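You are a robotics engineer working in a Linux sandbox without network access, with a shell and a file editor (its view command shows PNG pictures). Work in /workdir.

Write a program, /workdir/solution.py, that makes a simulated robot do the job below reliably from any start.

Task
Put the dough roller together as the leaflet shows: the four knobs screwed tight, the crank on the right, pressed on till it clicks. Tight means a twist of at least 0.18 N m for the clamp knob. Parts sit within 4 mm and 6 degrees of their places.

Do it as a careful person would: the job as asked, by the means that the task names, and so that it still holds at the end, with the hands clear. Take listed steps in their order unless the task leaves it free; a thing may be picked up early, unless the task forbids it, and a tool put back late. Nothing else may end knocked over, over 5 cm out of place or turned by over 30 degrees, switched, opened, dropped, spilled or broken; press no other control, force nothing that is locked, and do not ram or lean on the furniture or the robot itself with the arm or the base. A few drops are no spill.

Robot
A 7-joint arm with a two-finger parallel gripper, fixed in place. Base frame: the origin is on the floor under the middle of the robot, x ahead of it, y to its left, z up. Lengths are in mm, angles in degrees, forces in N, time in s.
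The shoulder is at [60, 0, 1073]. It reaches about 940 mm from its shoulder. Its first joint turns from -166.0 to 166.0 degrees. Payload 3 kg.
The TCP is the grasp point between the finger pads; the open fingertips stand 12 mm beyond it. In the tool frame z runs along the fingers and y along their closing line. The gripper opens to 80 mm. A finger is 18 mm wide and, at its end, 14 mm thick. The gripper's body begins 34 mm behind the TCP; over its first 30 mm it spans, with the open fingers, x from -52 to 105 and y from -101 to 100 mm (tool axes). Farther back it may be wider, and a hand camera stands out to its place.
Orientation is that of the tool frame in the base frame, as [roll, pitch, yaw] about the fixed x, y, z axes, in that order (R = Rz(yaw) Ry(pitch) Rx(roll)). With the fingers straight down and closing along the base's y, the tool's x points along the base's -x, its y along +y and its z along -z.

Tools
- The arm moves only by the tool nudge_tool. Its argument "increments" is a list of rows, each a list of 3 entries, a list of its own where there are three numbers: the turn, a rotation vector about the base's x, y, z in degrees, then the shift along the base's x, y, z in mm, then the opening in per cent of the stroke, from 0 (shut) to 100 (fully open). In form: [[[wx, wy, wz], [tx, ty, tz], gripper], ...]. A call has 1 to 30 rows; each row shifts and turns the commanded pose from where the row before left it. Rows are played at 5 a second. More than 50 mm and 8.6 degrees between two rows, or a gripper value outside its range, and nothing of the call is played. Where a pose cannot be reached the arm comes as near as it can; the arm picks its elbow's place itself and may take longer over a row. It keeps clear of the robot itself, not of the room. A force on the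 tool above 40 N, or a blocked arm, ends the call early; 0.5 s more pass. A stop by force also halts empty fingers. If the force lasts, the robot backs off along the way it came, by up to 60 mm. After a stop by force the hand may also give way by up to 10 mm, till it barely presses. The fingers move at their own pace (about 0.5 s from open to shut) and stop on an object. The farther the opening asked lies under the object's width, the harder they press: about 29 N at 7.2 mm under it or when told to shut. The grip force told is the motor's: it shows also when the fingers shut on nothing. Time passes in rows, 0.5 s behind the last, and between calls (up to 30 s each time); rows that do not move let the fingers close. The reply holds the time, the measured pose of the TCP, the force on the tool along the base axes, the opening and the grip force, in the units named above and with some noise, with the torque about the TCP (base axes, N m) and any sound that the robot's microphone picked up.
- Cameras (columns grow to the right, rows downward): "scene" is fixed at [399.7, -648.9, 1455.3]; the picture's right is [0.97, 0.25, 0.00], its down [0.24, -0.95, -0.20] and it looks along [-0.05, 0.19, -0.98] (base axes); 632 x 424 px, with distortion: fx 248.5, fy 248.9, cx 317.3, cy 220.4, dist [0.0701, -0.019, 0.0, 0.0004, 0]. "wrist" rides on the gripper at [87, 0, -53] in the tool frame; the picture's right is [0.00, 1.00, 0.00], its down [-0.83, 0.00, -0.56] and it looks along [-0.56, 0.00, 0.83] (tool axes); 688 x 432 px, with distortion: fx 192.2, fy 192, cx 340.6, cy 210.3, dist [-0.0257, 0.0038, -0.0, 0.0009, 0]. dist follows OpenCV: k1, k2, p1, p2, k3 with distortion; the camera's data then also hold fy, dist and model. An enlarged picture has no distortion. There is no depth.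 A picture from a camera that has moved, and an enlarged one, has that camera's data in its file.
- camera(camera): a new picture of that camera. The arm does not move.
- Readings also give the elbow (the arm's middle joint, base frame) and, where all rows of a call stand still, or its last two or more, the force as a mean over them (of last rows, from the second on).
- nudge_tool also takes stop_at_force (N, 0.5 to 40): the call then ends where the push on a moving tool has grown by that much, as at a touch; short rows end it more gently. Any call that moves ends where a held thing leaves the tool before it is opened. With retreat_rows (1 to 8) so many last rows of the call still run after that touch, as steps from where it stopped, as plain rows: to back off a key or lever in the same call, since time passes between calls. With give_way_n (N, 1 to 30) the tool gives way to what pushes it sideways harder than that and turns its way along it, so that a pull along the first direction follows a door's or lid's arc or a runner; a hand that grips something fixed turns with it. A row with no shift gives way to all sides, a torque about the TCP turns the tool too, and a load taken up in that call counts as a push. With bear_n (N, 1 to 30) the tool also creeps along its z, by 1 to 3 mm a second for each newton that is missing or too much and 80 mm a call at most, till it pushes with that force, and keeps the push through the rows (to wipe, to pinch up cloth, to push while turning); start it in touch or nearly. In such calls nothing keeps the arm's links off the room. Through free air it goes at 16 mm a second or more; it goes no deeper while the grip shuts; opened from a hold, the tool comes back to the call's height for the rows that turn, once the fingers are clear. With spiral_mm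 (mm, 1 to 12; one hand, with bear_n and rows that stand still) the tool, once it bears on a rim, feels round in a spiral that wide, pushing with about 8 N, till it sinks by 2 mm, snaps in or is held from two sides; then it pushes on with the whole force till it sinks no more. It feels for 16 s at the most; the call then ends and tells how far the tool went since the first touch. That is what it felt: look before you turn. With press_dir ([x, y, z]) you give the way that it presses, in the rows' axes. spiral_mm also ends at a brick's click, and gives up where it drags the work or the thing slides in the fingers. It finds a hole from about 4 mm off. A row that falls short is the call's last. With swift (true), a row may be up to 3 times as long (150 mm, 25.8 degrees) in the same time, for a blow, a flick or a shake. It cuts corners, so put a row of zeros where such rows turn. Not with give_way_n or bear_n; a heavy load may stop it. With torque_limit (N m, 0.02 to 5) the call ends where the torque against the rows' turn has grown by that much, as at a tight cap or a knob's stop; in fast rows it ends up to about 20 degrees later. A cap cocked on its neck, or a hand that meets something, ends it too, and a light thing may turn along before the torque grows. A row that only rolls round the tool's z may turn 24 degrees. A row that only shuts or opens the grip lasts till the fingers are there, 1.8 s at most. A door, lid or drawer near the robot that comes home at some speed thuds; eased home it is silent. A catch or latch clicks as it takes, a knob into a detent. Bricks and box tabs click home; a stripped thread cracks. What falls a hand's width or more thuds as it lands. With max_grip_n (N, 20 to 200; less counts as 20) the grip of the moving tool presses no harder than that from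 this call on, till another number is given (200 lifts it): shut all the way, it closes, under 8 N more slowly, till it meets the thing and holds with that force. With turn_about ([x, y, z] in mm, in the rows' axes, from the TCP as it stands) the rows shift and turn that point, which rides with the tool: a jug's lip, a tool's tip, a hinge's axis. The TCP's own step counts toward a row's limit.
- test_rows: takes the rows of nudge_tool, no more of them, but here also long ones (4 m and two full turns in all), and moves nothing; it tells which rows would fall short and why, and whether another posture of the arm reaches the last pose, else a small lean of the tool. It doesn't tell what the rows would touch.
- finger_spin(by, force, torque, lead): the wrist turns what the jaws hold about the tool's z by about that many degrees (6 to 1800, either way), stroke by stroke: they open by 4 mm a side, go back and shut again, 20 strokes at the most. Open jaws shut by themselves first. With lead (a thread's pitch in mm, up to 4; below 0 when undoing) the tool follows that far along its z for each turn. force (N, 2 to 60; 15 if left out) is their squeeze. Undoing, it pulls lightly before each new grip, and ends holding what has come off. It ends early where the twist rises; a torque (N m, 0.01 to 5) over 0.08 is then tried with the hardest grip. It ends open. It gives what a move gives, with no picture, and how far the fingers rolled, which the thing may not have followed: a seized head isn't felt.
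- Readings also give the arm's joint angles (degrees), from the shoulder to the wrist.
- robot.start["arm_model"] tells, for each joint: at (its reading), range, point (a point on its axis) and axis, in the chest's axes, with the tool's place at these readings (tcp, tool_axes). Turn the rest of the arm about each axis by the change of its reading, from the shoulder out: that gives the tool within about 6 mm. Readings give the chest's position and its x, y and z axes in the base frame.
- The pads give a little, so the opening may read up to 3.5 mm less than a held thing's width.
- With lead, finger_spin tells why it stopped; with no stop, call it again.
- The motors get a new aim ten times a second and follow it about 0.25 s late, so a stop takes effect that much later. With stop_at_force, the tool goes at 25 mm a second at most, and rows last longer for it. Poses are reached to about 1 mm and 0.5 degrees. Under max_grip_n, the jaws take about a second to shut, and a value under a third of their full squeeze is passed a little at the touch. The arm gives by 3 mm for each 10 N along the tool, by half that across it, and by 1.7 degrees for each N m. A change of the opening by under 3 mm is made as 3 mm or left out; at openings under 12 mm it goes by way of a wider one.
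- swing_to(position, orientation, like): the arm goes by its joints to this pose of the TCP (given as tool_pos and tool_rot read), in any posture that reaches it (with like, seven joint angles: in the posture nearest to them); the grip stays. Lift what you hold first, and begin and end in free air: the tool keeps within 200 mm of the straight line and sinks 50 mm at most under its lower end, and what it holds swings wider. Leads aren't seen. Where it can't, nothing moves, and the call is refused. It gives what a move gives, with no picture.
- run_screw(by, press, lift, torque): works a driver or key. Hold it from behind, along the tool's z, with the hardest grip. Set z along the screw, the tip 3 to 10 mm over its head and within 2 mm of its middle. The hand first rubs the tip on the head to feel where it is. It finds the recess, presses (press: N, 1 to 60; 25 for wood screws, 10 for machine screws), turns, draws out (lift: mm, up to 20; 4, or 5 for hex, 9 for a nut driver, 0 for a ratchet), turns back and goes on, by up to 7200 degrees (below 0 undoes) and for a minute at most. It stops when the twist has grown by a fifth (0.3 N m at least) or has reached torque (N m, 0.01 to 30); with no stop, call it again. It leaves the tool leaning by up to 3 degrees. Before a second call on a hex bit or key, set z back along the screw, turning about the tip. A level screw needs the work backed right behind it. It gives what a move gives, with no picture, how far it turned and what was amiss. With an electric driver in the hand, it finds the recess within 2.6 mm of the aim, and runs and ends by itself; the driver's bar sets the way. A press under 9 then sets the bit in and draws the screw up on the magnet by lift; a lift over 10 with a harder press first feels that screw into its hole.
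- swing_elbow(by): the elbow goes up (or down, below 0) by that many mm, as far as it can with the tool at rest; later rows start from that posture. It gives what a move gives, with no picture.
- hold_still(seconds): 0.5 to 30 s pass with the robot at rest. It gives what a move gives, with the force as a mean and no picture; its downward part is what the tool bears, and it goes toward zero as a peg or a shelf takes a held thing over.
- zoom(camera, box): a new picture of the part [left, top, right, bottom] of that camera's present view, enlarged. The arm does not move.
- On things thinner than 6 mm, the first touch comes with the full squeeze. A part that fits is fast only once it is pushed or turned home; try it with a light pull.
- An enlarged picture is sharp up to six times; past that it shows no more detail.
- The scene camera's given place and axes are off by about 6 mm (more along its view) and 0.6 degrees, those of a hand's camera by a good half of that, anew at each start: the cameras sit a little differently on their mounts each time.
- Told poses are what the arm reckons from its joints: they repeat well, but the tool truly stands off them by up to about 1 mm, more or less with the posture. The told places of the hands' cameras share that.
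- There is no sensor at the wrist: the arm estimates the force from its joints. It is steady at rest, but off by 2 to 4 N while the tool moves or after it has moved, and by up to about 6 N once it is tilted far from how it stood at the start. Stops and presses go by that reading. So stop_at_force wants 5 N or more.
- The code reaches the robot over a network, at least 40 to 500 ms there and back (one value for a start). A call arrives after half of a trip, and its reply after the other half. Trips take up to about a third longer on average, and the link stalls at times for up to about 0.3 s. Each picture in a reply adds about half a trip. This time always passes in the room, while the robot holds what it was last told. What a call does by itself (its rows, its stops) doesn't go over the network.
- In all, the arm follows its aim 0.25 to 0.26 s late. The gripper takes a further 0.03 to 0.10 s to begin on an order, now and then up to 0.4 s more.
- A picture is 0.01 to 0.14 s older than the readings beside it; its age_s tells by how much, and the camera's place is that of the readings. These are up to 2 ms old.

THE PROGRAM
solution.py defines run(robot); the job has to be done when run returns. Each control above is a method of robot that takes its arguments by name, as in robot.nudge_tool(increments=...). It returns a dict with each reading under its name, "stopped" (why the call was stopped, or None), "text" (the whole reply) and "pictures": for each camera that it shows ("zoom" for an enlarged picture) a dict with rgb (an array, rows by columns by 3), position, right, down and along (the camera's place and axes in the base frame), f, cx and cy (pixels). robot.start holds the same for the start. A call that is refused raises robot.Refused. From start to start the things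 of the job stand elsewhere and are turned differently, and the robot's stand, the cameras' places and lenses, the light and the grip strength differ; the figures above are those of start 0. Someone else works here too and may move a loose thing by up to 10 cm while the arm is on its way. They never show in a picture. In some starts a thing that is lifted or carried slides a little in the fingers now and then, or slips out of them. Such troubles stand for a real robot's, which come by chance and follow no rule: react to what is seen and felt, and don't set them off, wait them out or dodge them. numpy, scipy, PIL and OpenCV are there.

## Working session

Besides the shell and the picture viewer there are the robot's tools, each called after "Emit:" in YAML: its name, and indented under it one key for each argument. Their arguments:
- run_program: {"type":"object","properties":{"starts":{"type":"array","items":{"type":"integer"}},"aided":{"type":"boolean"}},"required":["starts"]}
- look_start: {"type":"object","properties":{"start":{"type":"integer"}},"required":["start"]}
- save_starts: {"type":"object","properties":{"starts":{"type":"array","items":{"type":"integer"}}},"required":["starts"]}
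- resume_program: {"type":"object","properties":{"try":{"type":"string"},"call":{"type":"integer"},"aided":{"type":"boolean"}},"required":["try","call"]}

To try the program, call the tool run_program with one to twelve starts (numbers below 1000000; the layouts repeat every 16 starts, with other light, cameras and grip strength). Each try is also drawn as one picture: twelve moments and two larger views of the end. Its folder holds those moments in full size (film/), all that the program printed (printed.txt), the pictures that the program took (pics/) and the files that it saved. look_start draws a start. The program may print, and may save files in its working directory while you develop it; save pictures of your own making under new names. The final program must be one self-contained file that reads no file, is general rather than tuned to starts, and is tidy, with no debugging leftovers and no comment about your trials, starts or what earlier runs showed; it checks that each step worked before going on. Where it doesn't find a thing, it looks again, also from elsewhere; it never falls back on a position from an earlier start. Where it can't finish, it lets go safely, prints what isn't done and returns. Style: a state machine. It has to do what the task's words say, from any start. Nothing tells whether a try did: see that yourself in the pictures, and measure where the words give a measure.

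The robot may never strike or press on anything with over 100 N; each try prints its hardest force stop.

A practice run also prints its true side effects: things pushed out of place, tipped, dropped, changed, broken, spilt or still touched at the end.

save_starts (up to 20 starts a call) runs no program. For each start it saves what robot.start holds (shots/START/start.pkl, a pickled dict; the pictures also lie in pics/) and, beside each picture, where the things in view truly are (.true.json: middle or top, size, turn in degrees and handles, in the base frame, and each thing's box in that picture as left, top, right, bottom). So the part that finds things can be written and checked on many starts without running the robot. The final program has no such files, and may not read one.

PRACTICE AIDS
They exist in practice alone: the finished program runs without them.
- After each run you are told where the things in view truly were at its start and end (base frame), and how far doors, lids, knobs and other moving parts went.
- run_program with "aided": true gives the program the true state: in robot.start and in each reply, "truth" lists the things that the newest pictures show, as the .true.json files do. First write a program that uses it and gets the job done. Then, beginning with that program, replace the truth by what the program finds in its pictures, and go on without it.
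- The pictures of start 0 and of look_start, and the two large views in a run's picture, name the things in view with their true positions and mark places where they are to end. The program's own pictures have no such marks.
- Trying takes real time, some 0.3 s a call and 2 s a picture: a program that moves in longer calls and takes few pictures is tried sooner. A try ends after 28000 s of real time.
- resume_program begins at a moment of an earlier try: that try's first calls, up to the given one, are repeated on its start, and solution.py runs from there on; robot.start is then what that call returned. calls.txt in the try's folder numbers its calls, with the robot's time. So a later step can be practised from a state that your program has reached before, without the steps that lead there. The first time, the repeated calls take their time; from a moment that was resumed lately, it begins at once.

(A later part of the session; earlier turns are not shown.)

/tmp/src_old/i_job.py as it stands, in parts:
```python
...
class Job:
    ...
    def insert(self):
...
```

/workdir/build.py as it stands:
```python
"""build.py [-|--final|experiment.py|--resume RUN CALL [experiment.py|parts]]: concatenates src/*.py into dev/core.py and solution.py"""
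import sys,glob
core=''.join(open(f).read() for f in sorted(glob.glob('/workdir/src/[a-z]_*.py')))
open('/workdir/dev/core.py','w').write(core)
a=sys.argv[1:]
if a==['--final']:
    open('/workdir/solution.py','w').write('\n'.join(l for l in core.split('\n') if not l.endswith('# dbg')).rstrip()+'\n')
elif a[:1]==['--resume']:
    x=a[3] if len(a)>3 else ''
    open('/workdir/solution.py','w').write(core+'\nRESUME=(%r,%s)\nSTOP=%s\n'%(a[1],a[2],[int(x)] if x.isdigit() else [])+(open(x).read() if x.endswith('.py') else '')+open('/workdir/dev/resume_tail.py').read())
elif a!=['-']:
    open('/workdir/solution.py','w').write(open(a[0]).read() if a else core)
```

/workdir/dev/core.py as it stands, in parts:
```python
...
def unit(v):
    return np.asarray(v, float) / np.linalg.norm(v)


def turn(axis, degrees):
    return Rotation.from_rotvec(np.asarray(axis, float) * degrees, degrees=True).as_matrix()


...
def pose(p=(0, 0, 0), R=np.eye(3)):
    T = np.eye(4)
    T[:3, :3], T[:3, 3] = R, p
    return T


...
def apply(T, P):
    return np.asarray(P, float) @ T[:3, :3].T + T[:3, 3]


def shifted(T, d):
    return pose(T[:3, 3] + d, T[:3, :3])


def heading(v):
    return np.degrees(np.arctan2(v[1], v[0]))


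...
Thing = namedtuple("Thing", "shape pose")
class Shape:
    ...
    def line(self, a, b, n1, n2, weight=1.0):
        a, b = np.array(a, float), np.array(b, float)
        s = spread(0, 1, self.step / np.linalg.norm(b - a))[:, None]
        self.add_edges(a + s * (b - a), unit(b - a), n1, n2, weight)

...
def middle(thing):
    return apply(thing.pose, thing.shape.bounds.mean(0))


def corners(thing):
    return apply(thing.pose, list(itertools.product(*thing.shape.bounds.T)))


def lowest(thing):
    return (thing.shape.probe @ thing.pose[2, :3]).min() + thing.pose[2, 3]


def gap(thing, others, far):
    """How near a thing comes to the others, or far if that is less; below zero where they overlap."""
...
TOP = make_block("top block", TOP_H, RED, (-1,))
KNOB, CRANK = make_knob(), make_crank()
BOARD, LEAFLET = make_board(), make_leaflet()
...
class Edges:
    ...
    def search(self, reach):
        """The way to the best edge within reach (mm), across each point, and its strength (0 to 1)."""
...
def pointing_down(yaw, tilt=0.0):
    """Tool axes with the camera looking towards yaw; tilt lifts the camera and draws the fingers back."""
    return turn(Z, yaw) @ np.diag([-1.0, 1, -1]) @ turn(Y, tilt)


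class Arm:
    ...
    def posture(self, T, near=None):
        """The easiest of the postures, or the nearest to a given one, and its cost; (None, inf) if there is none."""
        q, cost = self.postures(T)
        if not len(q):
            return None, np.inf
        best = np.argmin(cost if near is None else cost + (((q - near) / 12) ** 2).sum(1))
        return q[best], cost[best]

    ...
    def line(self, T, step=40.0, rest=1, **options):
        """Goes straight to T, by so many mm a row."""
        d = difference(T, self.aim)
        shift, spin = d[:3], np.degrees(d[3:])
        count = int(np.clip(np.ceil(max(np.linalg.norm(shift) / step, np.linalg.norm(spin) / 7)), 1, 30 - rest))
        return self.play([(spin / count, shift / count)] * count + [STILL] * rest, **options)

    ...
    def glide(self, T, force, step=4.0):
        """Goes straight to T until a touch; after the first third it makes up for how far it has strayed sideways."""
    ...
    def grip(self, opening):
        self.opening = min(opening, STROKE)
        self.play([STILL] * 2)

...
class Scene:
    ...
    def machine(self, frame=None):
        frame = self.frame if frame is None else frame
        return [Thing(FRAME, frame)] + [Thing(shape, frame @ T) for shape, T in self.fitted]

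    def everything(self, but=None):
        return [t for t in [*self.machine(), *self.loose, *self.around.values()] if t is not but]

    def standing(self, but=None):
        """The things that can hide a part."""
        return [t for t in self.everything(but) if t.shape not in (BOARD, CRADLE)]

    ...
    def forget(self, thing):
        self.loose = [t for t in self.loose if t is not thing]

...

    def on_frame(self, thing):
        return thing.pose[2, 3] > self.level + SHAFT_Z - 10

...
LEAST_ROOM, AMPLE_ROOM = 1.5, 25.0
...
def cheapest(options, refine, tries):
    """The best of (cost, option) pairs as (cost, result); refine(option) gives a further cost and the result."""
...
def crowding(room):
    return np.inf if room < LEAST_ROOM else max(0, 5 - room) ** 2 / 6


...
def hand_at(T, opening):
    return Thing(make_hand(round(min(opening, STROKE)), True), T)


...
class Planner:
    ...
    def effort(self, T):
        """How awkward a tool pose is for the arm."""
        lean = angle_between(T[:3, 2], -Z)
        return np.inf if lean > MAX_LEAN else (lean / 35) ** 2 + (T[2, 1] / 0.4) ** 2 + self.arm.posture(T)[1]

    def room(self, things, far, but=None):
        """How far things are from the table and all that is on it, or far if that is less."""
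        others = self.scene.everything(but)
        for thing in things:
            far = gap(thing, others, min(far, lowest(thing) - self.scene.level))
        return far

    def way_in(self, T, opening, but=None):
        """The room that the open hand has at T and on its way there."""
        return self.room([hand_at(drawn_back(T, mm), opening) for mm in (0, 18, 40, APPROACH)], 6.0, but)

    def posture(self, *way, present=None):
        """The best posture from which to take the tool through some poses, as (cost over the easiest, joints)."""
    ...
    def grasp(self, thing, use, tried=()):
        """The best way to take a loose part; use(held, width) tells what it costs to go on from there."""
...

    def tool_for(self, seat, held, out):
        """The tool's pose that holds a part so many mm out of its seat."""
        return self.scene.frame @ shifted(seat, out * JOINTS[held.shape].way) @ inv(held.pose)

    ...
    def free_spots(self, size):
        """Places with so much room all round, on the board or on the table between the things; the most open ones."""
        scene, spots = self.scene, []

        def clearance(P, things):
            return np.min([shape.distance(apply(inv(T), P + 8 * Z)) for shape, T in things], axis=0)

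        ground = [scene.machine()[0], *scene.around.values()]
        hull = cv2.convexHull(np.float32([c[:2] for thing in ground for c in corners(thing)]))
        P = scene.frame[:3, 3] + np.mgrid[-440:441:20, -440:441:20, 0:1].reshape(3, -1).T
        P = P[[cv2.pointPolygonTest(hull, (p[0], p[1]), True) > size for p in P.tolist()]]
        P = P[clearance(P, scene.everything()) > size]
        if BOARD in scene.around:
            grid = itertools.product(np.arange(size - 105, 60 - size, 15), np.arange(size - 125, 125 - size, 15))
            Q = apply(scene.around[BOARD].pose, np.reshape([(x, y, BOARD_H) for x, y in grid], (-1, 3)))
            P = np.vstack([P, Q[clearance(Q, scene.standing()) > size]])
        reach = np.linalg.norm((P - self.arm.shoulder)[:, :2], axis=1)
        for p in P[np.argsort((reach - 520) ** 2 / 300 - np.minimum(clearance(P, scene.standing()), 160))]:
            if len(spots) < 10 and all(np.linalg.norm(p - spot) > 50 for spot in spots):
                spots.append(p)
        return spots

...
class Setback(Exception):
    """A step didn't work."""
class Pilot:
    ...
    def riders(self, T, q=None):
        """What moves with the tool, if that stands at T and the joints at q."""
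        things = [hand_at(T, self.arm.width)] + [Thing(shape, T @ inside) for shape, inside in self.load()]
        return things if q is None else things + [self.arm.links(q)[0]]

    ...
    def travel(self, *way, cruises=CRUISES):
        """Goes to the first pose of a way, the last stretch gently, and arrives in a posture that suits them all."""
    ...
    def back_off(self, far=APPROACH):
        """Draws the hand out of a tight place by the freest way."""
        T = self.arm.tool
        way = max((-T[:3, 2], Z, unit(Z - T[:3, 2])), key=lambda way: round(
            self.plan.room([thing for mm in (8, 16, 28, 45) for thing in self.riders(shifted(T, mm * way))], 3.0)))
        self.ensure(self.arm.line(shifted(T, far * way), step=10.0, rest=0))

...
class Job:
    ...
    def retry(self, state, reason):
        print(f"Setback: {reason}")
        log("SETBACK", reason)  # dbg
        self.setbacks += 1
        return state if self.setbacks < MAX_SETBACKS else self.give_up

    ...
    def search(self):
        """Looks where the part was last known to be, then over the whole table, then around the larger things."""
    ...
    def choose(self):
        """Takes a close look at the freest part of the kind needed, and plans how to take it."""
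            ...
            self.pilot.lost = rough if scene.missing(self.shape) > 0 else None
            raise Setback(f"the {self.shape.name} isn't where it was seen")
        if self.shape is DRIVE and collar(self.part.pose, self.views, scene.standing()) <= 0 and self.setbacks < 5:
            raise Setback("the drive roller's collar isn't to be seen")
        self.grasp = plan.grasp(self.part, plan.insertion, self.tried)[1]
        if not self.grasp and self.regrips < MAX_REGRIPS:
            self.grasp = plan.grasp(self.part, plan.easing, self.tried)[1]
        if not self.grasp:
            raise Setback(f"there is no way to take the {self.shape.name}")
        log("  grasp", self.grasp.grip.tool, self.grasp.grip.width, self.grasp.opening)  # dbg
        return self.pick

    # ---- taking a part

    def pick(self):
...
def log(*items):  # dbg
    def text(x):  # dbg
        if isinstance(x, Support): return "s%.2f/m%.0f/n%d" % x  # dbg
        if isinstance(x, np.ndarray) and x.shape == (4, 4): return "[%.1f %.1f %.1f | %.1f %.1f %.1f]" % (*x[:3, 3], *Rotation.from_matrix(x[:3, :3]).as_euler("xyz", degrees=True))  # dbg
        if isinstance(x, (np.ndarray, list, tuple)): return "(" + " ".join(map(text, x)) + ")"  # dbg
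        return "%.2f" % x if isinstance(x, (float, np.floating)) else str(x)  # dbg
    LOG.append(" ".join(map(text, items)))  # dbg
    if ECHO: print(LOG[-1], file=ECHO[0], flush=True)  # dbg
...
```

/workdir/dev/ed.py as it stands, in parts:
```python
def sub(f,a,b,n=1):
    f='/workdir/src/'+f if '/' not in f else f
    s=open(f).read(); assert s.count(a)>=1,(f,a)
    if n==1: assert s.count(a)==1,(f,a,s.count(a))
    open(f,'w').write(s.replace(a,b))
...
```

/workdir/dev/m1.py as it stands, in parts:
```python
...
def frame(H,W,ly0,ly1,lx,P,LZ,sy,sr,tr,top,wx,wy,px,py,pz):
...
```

```bash
cd /workdir && cat src/a_geometry.py; sed -n 336,400p runs/055_start72/log.txt | cut -c1-200
```

```text
"""Puts a dough roller together in the leaflet's order: drive roller, tall blocks, plain roller, top blocks,
knobs, crank.

Everything is found by fitting models of the parts to pictures from the hand's camera. The class Job at the end is the
state machine; for each part it runs

    choose -> pick -> lift -> carry -> align -> lay_in | slide_on [-> click_on] | start_thread
           -> release [-> tighten] -> check

A step that doesn't work leads to recover, and from there to search, put_down, press or another attempt.
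"""

import contextlib
import functools
import itertools
from collections import Counter, namedtuple

import cv2
import numpy as np
from scipy.spatial.transform import Rotation

# --------------------------------------------------------------------------
# Poses (4 x 4 matrices; mm and degrees)
# --------------------------------------------------------------------------

X, Y, Z = np.eye(3)


def unit(v):
    return np.asarray(v, float) / np.linalg.norm(v)


def turn(axis, degrees):
    return Rotation.from_rotvec(np.asarray(axis, float) * degrees, degrees=True).as_matrix()


def rotvec(R):
    return Rotation.from_matrix(R).as_rotvec(degrees=True)


def pose(p=(0, 0, 0), R=np.eye(3)):
    T = np.eye(4)
    T[:3, :3], T[:3, 3] = R, p
    return T


def inv(T):
    return pose(-T[:3, :3].T @ T[:3, 3], T[:3, :3].T)


def apply(T, P):
    return np.asarray(P, float) @ T[:3, :3].T + T[:3, 3]


def shifted(T, d):
    return pose(T[:3, 3] + d, T[:3, :3])


def heading(v):
    return np.degrees(np.arctan2(v[1], v[0]))


def angle_between(a, b):
    return np.degrees(np.arccos(np.clip(unit(a) @ unit(b), -1, 1)))


def apart(A, B):
    """How far two poses differ, in mm and in degrees."""
    cosine = ((A[:3, :3] * B[:3, :3]).sum() - 1) / 2
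    return np.linalg.norm(A[:3, 3] - B[:3, 3]), np.degrees(np.arccos(np.clip(cosine, -1, 1)))


def across(v):
    """A direction square to v."""
    return unit(np.cross(v, np.eye(3)[np.argmin(np.abs(v))]))


def about(point, R):
    """The move that turns by R about a point."""
    return pose(point - R @ point, R)


def ring(count):
    a = (np.arange(count) + 0.5) * 2 * np.pi / count
    return np.cos(a)[:, None], np.sin(a)[:, None]


def spread(lo, hi, step):
    count = max(1, int(round(abs(hi - lo) / step)))
    return lo + (np.arange(count) + 0.5) * (hi - lo) / count


# --------------------------------------------------------------------------
# Shapes: solids to hide and bump into, edges to fit, skin to match in colour
# --------------------------------------------------------------------------

Thing = namedtuple("Thing", "shape pose")


class Shape:
    def __init__(self, name, step=3.0, colour=None, lift=10.0, berth=0.0):
        self.name, self.step, self.berth = name, step, berth        # berth: how far to keep off its solids
        self.colour, self.lift = colour, lift       # its main colour, and about how high over its origin that is
        self.boxes, self.cylinders, self.flanks = [], [], []
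        self.rests, self.twins = [], []     # the ways in which it can lie; moves that leave it looking alike
        self.phases = [np.eye(4)]           # turns about its z to try, if it has a pattern all round
        self.edges = np.zeros((0, 14))      # point, tangent, two face normals, weight, group
        self.skin = np.zeros((0, 8))        # point, normal, colour, area

    def add_edges(self, P, T, n1, n2, weight):
        rows = np.zeros((len(P), 14))
        rows[:, :3], rows[:, 3:6], rows[:, 6:9], rows[:, 9:12], rows[:, 12] = P, T, n1, n2, weight
        rows[:, 13] = self.edges[-1, 13] + 1 if len(self.edges) else 0
        self.edges = np.vstack([self.edges, rows])

    def add_skin(self, P, N, colour, area):
        rows = np.zeros((len(P), 8))
        rows[:, :3], rows[:, 3:6], rows[:, 6], rows[:, 7] = P, N, -1 if colour is None else colour, area / len(P)
        self.skin = np.vstack([self.skin, rows])

    def line(self, a, b, n1, n2, weight=1.0):
        a, b = np.array(a, float), np.array(b, float)
        s = spread(0, 1, self.step / np.linalg.norm(b - a))[:, None]
        self.add_edges(a + s * (b - a), unit(b - a), n1, n2, weight)

    def circle(self, centre, normal, radius, weight=1.0, rim=False, step=None):
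        """A circle on a face; a rim is also seen from the side."""
        u = np.roll(np.abs(normal), 1)
        v = np.cross(normal, u)
        c, s = ring(int(2 * np.pi * radius / (step or self.step)) + 4)
        out = c * u + s * v
        self.add_edges(centre + radius * out, c * v - s * u, normal, out if rim else normal, weight)

    def box(self, lo, hi, colour=None, weight=1.0, foot=None):
        """A box; foot is the weight of its lowest edges if they differ."""
        ends = np.array([lo, hi], float)
        self.boxes.append(ends)
        for k, (i, j) in enumerate(((1, 2), (2, 0), (0, 1))):
            for a, b in itertools.product((0, 1), repeat=2):
                pts = ends.copy()
                pts[:, i], pts[:, j] = ends[a, i], ends[b, j]
                w = foot if foot is not None and pts[1, 2] == ends[0, 2] else weight
                if w:
                    self.line(*pts, np.eye(3)[i] * (2 * a - 1), np.eye(3)[j] * (2 * b - 1), w)
            grid = np.array(list(itertools.product(spread(*ends[:, i], 2 * self.step),
                                                   spread(*ends[:, j], 2 * self.step))))
            for side in (0, 1):
                P = np.zeros((len(grid), 3))
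                P[:, k], P[:, [i, j]] = ends[side, k], grid
                self.add_skin(P, np.eye(3)[k] * (2 * side - 1), colour, np.prod((ends[1] - ends[0])[[i, j]]))

    def cylinder(self, a, b, radius, colour=None, weight=1.0, rims=(1.0, 1.0)):
        """A cylinder from a to b along one of the axes."""
        a, b = np.array(a, float), np.array(b, float)
        axis = unit(b - a)
        self.cylinders.append((a, b, radius))
        if weight:
            self.flanks.append((a, b, radius, weight))
        u = np.roll(np.abs(axis), 1)
        c, s = ring(max(6, int(np.pi * radius / self.step)))
        out = c * u + s * np.cross(axis, u)
        length = np.linalg.norm(b - a)
        steps, radii = spread(0, length, 2 * self.step), spread(0, radius, 2 * self.step)
        for t in steps:
            self.add_skin(a + t * axis + radius * out, out, colour, 2 * np.pi * radius * length / len(steps))
        for end, normal, w in ((a, -axis, rims[0]), (b, axis, rims[1])):
            for r in radii:
                self.add_skin(end + r * out, normal, colour, 2 * np.pi * r * radius / len(radii))
            if w:
                self.circle(end, normal, radius, w, rim=True)

    def cut(self, centre, axis, radius):
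        """Takes the edges and the skin away where a round groove or hole runs."""
        def outside(P):
            return np.linalg.norm(np.cross(P[:, :3] - centre, axis), axis=1) > radius
        self.edges = self.edges[outside(self.edges)]
        self.skin[~outside(self.skin), 6] = -1

    def outline(self, eye):
        """Edge points that face the eye: points, tangents, weights, outward normals, groups."""
        E = self.edges
        look = eye - E[:, :3]
        look /= np.linalg.norm(look, axis=1)[:, None]
        f1, f2 = (look * E[:, 6:9]).sum(1), (look * E[:, 9:12]).sum(1)
        border = (f1 > 0.03) != (f2 > 0.03)
        out = np.where(border[:, None], E[:, 6:9] + E[:, 9:12], 0)
        rounded = np.abs((E[:, 6:9] * E[:, 9:12]).sum(1) - 0.7) < 0.1      # such an edge shows only as a border
        seen = border | ((f1 > 0.03) & ~rounded)
        rows = [np.c_[E[:, :6], E[:, 12] * np.where(border, 1, 0.7), out, E[:, 13]][seen]]
        for k, (a, b, radius, weight) in enumerate(self.flanks):
            axis = unit(b - a)
            d = eye - a - axis * ((eye - a) @ axis)
            far = np.linalg.norm(d)
            if far > 1.3 * radius:
                c = radius / far
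                s = spread(0, 1, self.step / np.linalg.norm(b - a))[:, None]
                for side in (-1, 1):
                    n = (c * d + side * np.sqrt(1 - c * c) * np.cross(axis, d)) / far
                    rest = np.r_[axis, weight, n, -1 - k]
                    rows.append(np.c_[a + s * (b - a) + radius * n, np.tile(rest, (len(s), 1))])
        return np.vstack(rows)

    def hides(self, eye, P, grow):
        """Which points lie in or behind the solids, these grown by so much."""
        D = P - eye
        D = np.where(np.abs(D) < 1e-9, 1e-9, D)
        hidden = np.zeros(len(P), bool)
        for lo, hi in self.boxes:
            t0, t1 = (lo - grow - eye) / D, (hi + grow - eye) / D
            near, far = np.minimum(t0, t1).max(1), np.maximum(t0, t1).min(1)
            hidden |= (near < far) & (near < 1) & (far > 0)
        for a, b, radius in self.cylinders:
            length = np.linalg.norm(b - a)
            axis = (b - a) / length
            e0, de = (eye - a) @ axis, D @ axis
            t0, t1 = (-grow - e0) / de, (length + grow - e0) / de
            o, d = eye - a - e0 * axis, D - de[:, None] * axis
            dd, od = (d * d).sum(1) + 1e-9, d @ o
            disc = od * od - dd * (o @ o - (radius + grow) ** 2)
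            root = np.sqrt(np.maximum(disc, 0))
            near = np.maximum(np.minimum(t0, t1), (-od - root) / dd)
            far = np.minimum(np.maximum(t0, t1), (-od + root) / dd)
            hidden |= (disc > 0) & (near < far) & (near < 1) & (far > 0)
        return hidden

    def distance(self, P):
        """How far each point is from the solids; below zero inside."""
        best = np.full(len(P), np.inf)
        gaps = [np.maximum(lo - P, P - hi) for lo, hi in self.boxes]
        for a, b, radius in self.cylinders:
            length = np.linalg.norm(b - a)
            along = (P - a) @ (b - a) / length
            across = np.sqrt(np.maximum(((P - a) ** 2).sum(1) - along ** 2, 0))
            gaps.append(np.c_[across - radius, np.maximum(-along, along - length)])
        for g in gaps:
            best = np.minimum(best, np.linalg.norm(np.maximum(g, 0), axis=1) + np.minimum(g.max(1), 0))
        return best - self.berth

    def probe(self):
        """Points all over it, for telling how near it comes to something."""
        box_corners = [c for box in self.boxes for c in itertools.product(*box.T)]
        return np.vstack([self.skin[:, :3], self.edges[:, :3], np.reshape(box_corners, (-1, 3))])

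    def bounds(self):
        return np.array([self.probe.min(0) - self.berth, self.probe.max(0) + self.berth])

    def radius(self):
        return np.linalg.norm(self.bounds[1] - self.bounds[0]) / 2


def middle(thing):
    return apply(thing.pose, thing.shape.bounds.mean(0))


def corners(thing):
    return apply(thing.pose, list(itertools.product(*thing.shape.bounds.T)))


def lowest(thing):
    return (thing.shape.probe @ thing.pose[2, :3]).min() + thing.pose[2, 3]


def gap(thing, others, far):
    """How near a thing comes to the others, or far if that is less; below zero where they overlap."""
    centre = middle(thing)
    for other in others:
        if np.linalg.norm(centre - middle(other)) < thing.shape.radius + other.shape.radius + far:
            for a, b in ((thing, other), (other, thing)):
                P = apply(inv(b.pose) @ a.pose, a.shape.probe)
                P = P[((P > b.shape.bounds[0] - far) & (P < b.shape.bounds[1] + far)).all(1)]
                if len(P):
                    far = min(far, b.shape.distance(P).min())
    return far


def overlap(a, b, depth=4.0):
    """Whether one of two things reaches that deep into the other."""
    def inside(a, b):
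        P = a.shape.skin[:, :3] - depth * a.shape.skin[:, 3:6]
        return b.shape.distance(apply(inv(b.pose) @ a.pose, P)).min() < 0
    return gap(a, [b], 1.0) < 1.0 and (inside(a, b) or inside(b, a))
  seen top block [252.0 552.6 748.1 | -173.5 -87.8 -30.7] s0.82/m265/n2 0.96 
    shot 47 search
    shot 48 search
STATE choose 521.50 cpu 117 wall 1186
    call 285
  route room 25.00 to [264.3 557.6 897.8 | 180.0 15.0 25.8] up 0.00 down 26.56
  route room 25.00 to [257.0 540.3 897.8 | 180.0 15.0 -64.2] up 26.69 down 26.56
  seen top block [252.1 552.5 748.2 | -172.3 -88.9 -31.9] s0.89/m318/n2 0.98 
    shot 49 near
    shot 50 near
SETBACK there is no way to take the top block
STATE recover 532.90 cpu 121 wall 1204
    call 292
STATE next_step 538.30 cpu 121 wall 1209
    call 293
STATE choose 538.30 cpu 121 wall 1209
    call 293
  route room 25.00 to [264.3 547.4 898.0 | 180.0 15.0 -19.2] up 26.81 down 26.43
  route room 25.00 to [286.6 570.2 893.5 | -180.0 -5.0 -154.2] up 25.82 down 30.94
  seen top block [252.1 552.5 748.5 | 178.9 -89.0 -23.0] s0.87/m275/n2 0.98 
    shot 51 near
    shot 52 near
SETBACK there is no way to take the top block
STATE recover 551.80 cpu 125 wall 1227
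    call 301
STATE next_step 557.40 cpu 125 wall 1233
    call 302
STATE choose 557.40 cpu 125 wall 1233
    call 302
  route room 25.00 to [238.3 515.5 940.8 | -180.0 15.0 -109.2] up 30.57 down 0.00
  route room 25.00 to [279.6 634.1 871.7 | -180.0 -25.0 -109.2] up 0.00 down 53.38
  seen top block [252.2 552.8 748.3 | 103.4 -89.5 52.4] s0.94/m203/n2 1.00 
    shot 53 near
    shot 54 near
SETBACK there is no way to take the top block
STATE recover 568.40 cpu 129 wall 1251
    call 309
STATE next_step 573.90 cpu 129 wall 1255
    call 310
STATE choose 573.90 cpu 129 wall 1255
    call 310
  route room 25.00 to [257.2 540.5 898.1 | 180.0 15.0 -64.2] up 53.54 down 27.08
  route room 25.00 to [289.1 540.9 893.6 | -180.0 -5.0 160.8] up 26.11 down 30.83
  seen top block [252.2 552.7 748.7 | 171.0 -89.1 -15.1] s0.91/m307/n2 0.95 
    shot 55 near
    shot 56 near
SETBACK there is no way to take the top block
STATE recover 588.40 cpu 134 wall 1274
    call 318
STATE next_step 594.10 cpu 134 wall 1280
    call 319
STATE choose 594.10 cpu 134 wall 1280
    call 319
  route room 25.00 to [329.4 591.0 871.9 | 180.0 -25.0 -154.2] up 31.33 down 53.19
  route room 25.00 to [238.4 515.6 941.0 | -180.0 15.0 -109.2] up 53.25 down 0.00
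  seen top block [252.3 553.1 748.1 | 173.6 -88.5 -17.8] s0.92/m192/n2 1.00 
    shot 57 near
    shot 58 near
  grasp [10.8 0.0 10.8 | 180.0 45.0 0.0] 76 80.00
STATE pick 606.20 cpu 136 wall 1295
    call 327
  route room 25.00 to [305.5 529.4 803.5 | -179.8 -46.5 155.6] up 0.00 down 121.93
  last look s0.96/m164/n1 (0.93 0.93)  (39.60 39.10 16.10 109.70 44.90 53.90 43.30)
    shot 59 last
  strayed (0.60 0.12 -0.17) 0.10
```

```bash
cd /workdir && python3 - <<'EOF'
import sys; sys.path.insert(0,'dev')
from ed import *
sub('f_scene.py','''    def on_frame(self, thing):''','''    def inland(self, P):
        """How far each point lies within the stretch of table that the larger things span."""
        ground = [self.machine()[0], *self.around.values()]
        hull = cv2.convexHull(np.float32([c[:2] for thing in ground for c in corners(thing)]))
        return np.array([cv2.pointPolygonTest(hull, (x, y), True) for x, y, _ in P.tolist()])

    def on_frame(self, thing):''')
sub('g_plan.py','''        ground = [scene.machine()[0], *scene.around.values()]
        hull = cv2.convexHull(np.float32([c[:2] for thing in ground for c in corners(thing)]))
        P = scene.frame[:3, 3] + np.mgrid[-440:441:20, -440:441:20, 0:1].reshape(3, -1).T
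        P = P[[cv2.pointPolygonTest(hull, (p[0], p[1]), True) > size for p in P.tolist()]]
        P = P[clearance(P, scene.everything()) > size]
''','''        P = scene.frame[:3, 3] + np.mgrid[-440:441:20, -440:441:20, 0:1].reshape(3, -1).T
        P = P[np.minimum(scene.inland(P), clearance(P, scene.everything())) > size]
''')
sub('g_plan.py','''    def tool_for(self, seat, held, out):''','''    def drag(self, thing):
        """How the shut fingertips can draw a hemmed-in part into the open: the tool's first and last pose."""
        scene, centre, P = self.scene, middle(thing), apply(thing.pose, thing.shape.probe)
        top = P[np.argmax(P[:, 2] - np.linalg.norm((P - centre)[:, :2], axis=1) / 3)]
        others = scene.everything(thing) if lowest(thing) < scene.level + 4 else scene.standing(thing)

        def clearance(shift):
            return gap(Thing(thing.shape, shifted(thing.pose, shift)), others, AMPLE_ROOM)

        def refine(way):
            return crowding(min(self.way_in(T, 0, thing) for T in way)) + self.posture(*way)[0], way

        options = []
        for angle, mm in itertools.product(range(0, 360, 20), (20, 35, 55)):
            shift = mm * turn(Z, angle) @ X
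            gains = [clearance(share * shift) - clearance(0 * shift) for share in (0.2, 0.5, 0.75, 1)]
            before, after = scene.inland(np.array([centre, centre + shift]))
            if min(gains) > -1 and gains[-1] > 5 and after > min(before - 10, 0):
                options.append((mm / 40 - gains[-1] / 5, shift))
        if not options:
            return np.inf, None
        shift, starts = min(options, key=lambda pair: pair[0])[1], []
        for yaw, tilt in itertools.product(range(0, 360, 20), (0, -25, 25)):
            starts.append(pose(top, pointing_down(yaw, tilt)) @ pose((9 * np.sign(tilt), 0, -12)))
        return cheapest([(self.effort(T), (T, shifted(T, shift))) for T in starts], refine, 40)

    def tool_for(self, seat, held, out):''')
sub('i_job.py','''            raise Setback(f"there is no way to take the {self.shape.name}")
        log("  grasp", self.grasp.grip.tool, self.grasp.grip.width, self.grasp.opening)  # dbg
        return self.pick

    # ---- taking a part
''','''            return self.retry(self.draw_out, f"there is no way to take the {self.shape.name}")
        log("  grasp", self.grasp.grip.tool, self.grasp.grip.width, self.grasp.opening)  # dbg
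        return self.pick

    # ---- taking a part

    def draw_out(self):
        """Sets the shut fingertips on a part that is hemmed in and draws it into the open, to be looked at anew."""
        arm, pilot = self.arm, self.pilot
        way = None if self.scene.on_frame(self.part) else self.plan.drag(self.part)[1]
        if way:
            arm.grip(0)
            pilot.travel(shifted(way[0], 30 * Z), *way)
            if not arm.glide(shifted(way[0], -8 * Z), 6, step=2.0):
                arm.line(shifted(arm.aim, -2 * Z))
                log("  bearing", (arm.tool - way[0])[:3, 3], arm.reply["contact_force"], (way[1] - way[0])[:3, 3])  # dbg
                arm.line(shifted(arm.aim, (way[1] - way[0])[:3, 3]), step=3.0, stop_at_force=15)
                log("  dragged", (arm.tool - way[1])[:3, 3], arm.reply["contact_force"], arm.reply["stopped"])  # dbg
            self.scene.forget(self.part)
            pilot.lost = Thing(self.shape, shifted(self.part.pose, (arm.tool - way[0])[:3, 3]))
            pilot.back_off()
        return self.next_step
''')
sub('a_geometry.py','''and from there to search, put_down, press or another attempt.''','''and from there to search, draw_out, put_down, press or another attempt.''')
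EOF
python3 build.py - && python3 - <<'EOF'
import sys; sys.path.insert(0,'/workdir/dev')
from core import *
for tilt in (0,25,-25):
    T=pose((0,0,0),pointing_down(0,tilt))@pose((9*np.sign(tilt),0,-12)); print(tilt,lowest(hand_at(T,0)))
EOF
python3 build.py --resume 055_start72 285 3
```

```text
0 0.0
25 0.0
-25 0.0
```

Emit:
resume_program:
  try: "055_start72"
  call: 285

```text
start 72: the program ran to its end; ended at 675 s after 60 calls; force stops 0; side effects: none; picture: runs/060_start72/film.png
truly, at the start (base frame, mm): roller frame middle [127.0, 584.0, 812.0], turned 164.0 degrees; drive roller middle [-100.0, 590.0, 768.0], turned -12.0 degrees; plain roller middle [-180.0, 599.0, 768.0], turned -12.0 degrees; tall bearing block middle [485.0, 716.0, 769.0], turned -155.0 degrees; top bearing block middle [377.0, 496.0, 758.0], turned -166.0 degrees; tall bearing block middle [372.0, 676.0, 769.0], turned -65.0 degrees; top bearing block middle [412.0, 581.0, 758.0], turned 63.0 degrees; clamp knob middle [481.0, 505.0, 758.0], turned -2.0 degrees; clamp knob middle [535.0, 504.0, 758.0], turned -2.0 degrees; clamp knob middle [490.0, 607.0, 758.0], turned 81.0 degrees; clamp knob middle [537.0, 562.0, 758.0], turned -2.0 degrees; crank middle [550.0, 675.0, 755.0], turned -100.0 degrees
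truly, at the end (base frame, mm): roller frame middle [127.0, 584.0, 812.0], turned 164.0 degrees; drive roller middle [120.0, 587.0, 815.0], turned 74.0 degrees; plain roller middle [127.0, 585.0, 857.0], turned 74.0 degrees; tall bearing block middle [212.0, 561.0, 836.0], turned -16.0 degrees; top bearing block middle [-125.0, 593.0, 758.0], turned -114.0 degrees; tall bearing block middle [43.0, 608.0, 836.0], turned 164.0 degrees; top bearing block middle [42.0, 608.0, 867.0], turned 164.0 degrees; clamp knob middle [481.0, 505.0, 758.0], turned -2.0 degrees; clamp knob middle [535.0, 504.0, 758.0], turned -2.0 degrees; clamp knob middle [490.0, 607.0, 758.0], turned 81.0 degrees; clamp knob middle [537.0, 562.0, 758.0], turned -2.0 degrees; crank middle [551.0, 675.0, 755.0], turned -100.0 degrees; roller cradle middle [-140.0, 600.0, 747.0], turned -12.0 degrees
Setback: the top block isn't where it was seen
Setback: the top block isn't where it was seen
Setback: a move was stopped: the held thing left the tool; the commanded pose is now the measured one
Not done: fitting 1 x top block, fitting 4 x knob, fitting 1 x crank.
cpu 78 wall 776
```

```bash
cd /workdir && grep -v "shot\|call\|route" runs/060_start72/log.txt | cut -c1-200 | head -70
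```

```text
STATE choose 528.60 cpu 0 wall 499
SETBACK the top block isn't where it was seen
STATE recover 541.10 cpu 3 wall 522
STATE next_step 544.50 cpu 3 wall 526
STATE search 544.50 cpu 3 wall 526
  seen knob [490.5 606.5 758.3 | 1.3 -1.6 -10.0] s0.88/m59/n1 0.86 
  seen knob [537.9 561.4 757.4 | -0.3 -0.7 8.2] s0.83/m52/n1 0.86 
  seen knob [536.7 503.6 757.1 | -0.0 -1.7 -0.5] s0.80/m49/n1 0.93 
  seen knob [482.4 505.0 757.3 | -0.1 -0.4 -0.9] s0.78/m47/n1 0.86 
  seen crank [591.3 693.6 752.5 | 91.8 -7.6 -101.3] s0.63/m69/n1 0.89 
  seen knob [490.2 606.9 757.5 | 1.0 -0.6 -9.8] s0.85/m161/n3 0.63 
  seen knob [537.0 561.5 757.8 | 0.8 -0.7 -1.3] s0.85/m103/n2 0.58 
  seen knob [535.7 503.4 757.3 | 0.3 -0.9 -0.9] s0.80/m90/n2 0.48 
  seen knob [481.8 504.9 757.1 | 0.5 0.1 -5.6] s0.78/m84/n2 0.52 
  seen crank [593.4 694.6 748.8 | 90.3 -7.3 -101.2] s0.57/m131/n3 0.58 
  seen top block [-162.1 574.2 783.3 | 82.9 0.6 1.4] s0.67/m66/n1 0.82 
STATE choose 623.50 cpu 75 wall 709
SETBACK the top block isn't where it was seen
STATE recover 663.00 cpu 78 wall 762
STATE next_step 667.30 cpu 78 wall 767
STATE search 667.30 cpu 78 wall 767
  HEARD heard: thud
  OFF POSTURE (96.64 16.96 5.61 105.97 15.19 60.44 -107.00) (95.70 13.70 10.80 112.00 3.80 49.00 -48.80)
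SETBACK a move was stopped: the held thing left the tool; the commanded pose is now the measured one
STATE recover 674.00 cpu 78 wall 775
STATE next_step 675.20 cpu 78 wall 776
```

```bash
cd /workdir && cat > dev/x_drag.py <<'EOF'

def experiment(job):
    arm, scene, pilot = job.arm, job.scene, job.pilot
    log("width", arm.width)
    if arm.width > 5:
        p = apply(scene.frame, (0, 110, 110))
        T = min((pose(p, pointing_down(heading(scene.frame[:3, 0]) + yaw) @ turn(X, s)) for yaw in (0, 180) for s in (-40, 40)),
                key=lambda T: arm.posture(T)[1] + 100 * (job.plan.room(pilot.riders(T), 25) < 10))
        pilot.travel(T)
        arm.grip(30)
        pilot.lost = Thing(TOP, pose(p))
    job.search()
    for shape in (TOP, KNOB, CRANK):
        job.shape = shape
        job.choose()
        part = job.part
        away = unit((middle(part) - middle(scene.around[BOARD] if shape is not TOP else scene.machine()[0])) * (1, 1, 0))
        if shape is TOP: away = -away
        for mm in range(0, 100, 2):
            fake = Thing(KNOB, pose(np.r_[(middle(part) + mm * away)[:2], scene.level + 6]))
            if gap(fake, [part], 5.0) > 1: break
        scene.loose.append(fake)
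        log("BEFORE", shape.name, part.pose)
        job.draw_out()
        scene.forget(fake)
        job.search()
        log("AFTER", [t.pose for t in scene.loose if t.shape is shape])
EOF
python3 build.py --resume 055_start72 285 dev/x_drag.py
```

```text
(no output)
```

Emit:
resume_program:
  try: "055_start72"
  call: 285

```text
start 72: the program ran to its end; ended at 702 s after 85 calls; force stops 0; side effects: none; picture: runs/061_start72/film.png
truly, at the start (base frame, mm): roller frame middle [127.0, 584.0, 812.0], turned 164.0 degrees; drive roller middle [-100.0, 590.0, 768.0], turned -12.0 degrees; plain roller middle [-180.0, 599.0, 768.0], turned -12.0 degrees; tall bearing block middle [485.0, 716.0, 769.0], turned -155.0 degrees; top bearing block middle [377.0, 496.0, 758.0], turned -166.0 degrees; tall bearing block middle [372.0, 676.0, 769.0], turned -65.0 degrees; top bearing block middle [412.0, 581.0, 758.0], turned 63.0 degrees; clamp knob middle [481.0, 505.0, 758.0], turned -2.0 degrees; clamp knob middle [535.0, 504.0, 758.0], turned -2.0 degrees; clamp knob middle [490.0, 607.0, 758.0], turned 81.0 degrees; clamp knob middle [537.0, 562.0, 758.0], turned -2.0 degrees; crank middle [550.0, 675.0, 755.0], turned -100.0 degrees
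truly, at the end (base frame, mm): roller frame middle [127.0, 584.0, 812.0], turned 164.0 degrees; drive roller middle [120.0, 587.0, 815.0], turned 74.0 degrees; plain roller middle [127.0, 585.0, 857.0], turned 74.0 degrees; tall bearing block middle [212.0, 561.0, 836.0], turned -16.0 degrees; top bearing block middle [127.0, 453.0, 748.0], turned 109.0 degrees; tall bearing block middle [43.0, 608.0, 836.0], turned 164.0 degrees; top bearing block middle [42.0, 608.0, 867.0], turned 164.0 degrees; clamp knob middle [481.0, 505.0, 758.0], turned -2.0 degrees; clamp knob middle [535.0, 504.0, 758.0], turned -2.0 degrees; clamp knob middle [490.0, 607.0, 758.0], turned 81.0 degrees; clamp knob middle [505.0, 550.0, 758.0], turned -2.0 degrees; crank middle [550.0, 675.0, 755.0], turned -100.0 degrees; roller cradle middle [-140.0, 600.0, 747.0], turned -12.0 degrees
cpu 30 wall 195
```

```bash
cd /workdir && grep -v "shot\|call\|route\|seen" runs/061_start72/log.txt | cut -c1-260 | head -70
```

```text
width 15.60
swing refused False it found no way there; nothing moved (65.30 20.90 5.50 115.10 10.30 55.00 -141.80) (39.65 -1.64 38.06 142.30 -125.86 1.61 -141.00)
  OFF POSTURE (39.65 -1.64 38.06 142.30 -125.86 1.61 -141.00) (52.00 -1.40 25.70 142.50 -125.40 2.00 -141.60)
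  grasp [9.4 -23.4 -0.0 | -90.0 0.0 45.0] 20.00 27.00
BEFORE top block [109.8 482.0 748.9 | 43.6 -89.9 -114.2]
  strayed (-0.40 -0.33 0.80) 0.35
  bearing (0.30 0.53 -0.70) (-0.70 -0.90 2.00) (17.50 -30.31 0.00)
  dragged (-0.10 1.65 -0.90) (-2.90 -0.70 5.70) None
AFTER ([127.4 452.9 747.4 | -7.0 87.9 102.4])
  grasp [-0.0 0.0 6.0 | 180.0 0.0 180.0] 25.50 45.50
BEFORE knob [537.1 561.5 758.4 | 0.0 0.8 -1.9]
  strayed (0.13 -0.34 0.04) 0.25
  bearing (0.17 0.84 1.36) (-2.50 -1.40 4.10) (-32.89 -11.97 0.00)
  dragged (1.36 0.71 1.56) (1.10 0.40 2.90) None
AFTER ([535.0 503.4 758.5 | -0.4 0.4 -0.7] [481.2 504.8 758.8 | -0.7 0.9 -0.1] [490.0 606.8 758.5 | 1.1 -0.2 -8.8] [505.3 549.3 759.3 | -0.6 0.2 -1.5])
  grasp [58.7 9.9 42.4 | 90.0 0.0 -15.0] 56.30 76.30
BEFORE crank [590.8 694.4 752.4 | 91.8 -6.5 -100.8]
AFTER ([591.0 693.9 751.9 | 92.6 -8.5 -101.4])
```

```bash
cd /workdir && python3 build.py --final && python3 dev/lint.py; python3 build.py
```

```text
long lines []
undefined set()
open/dbg []
```

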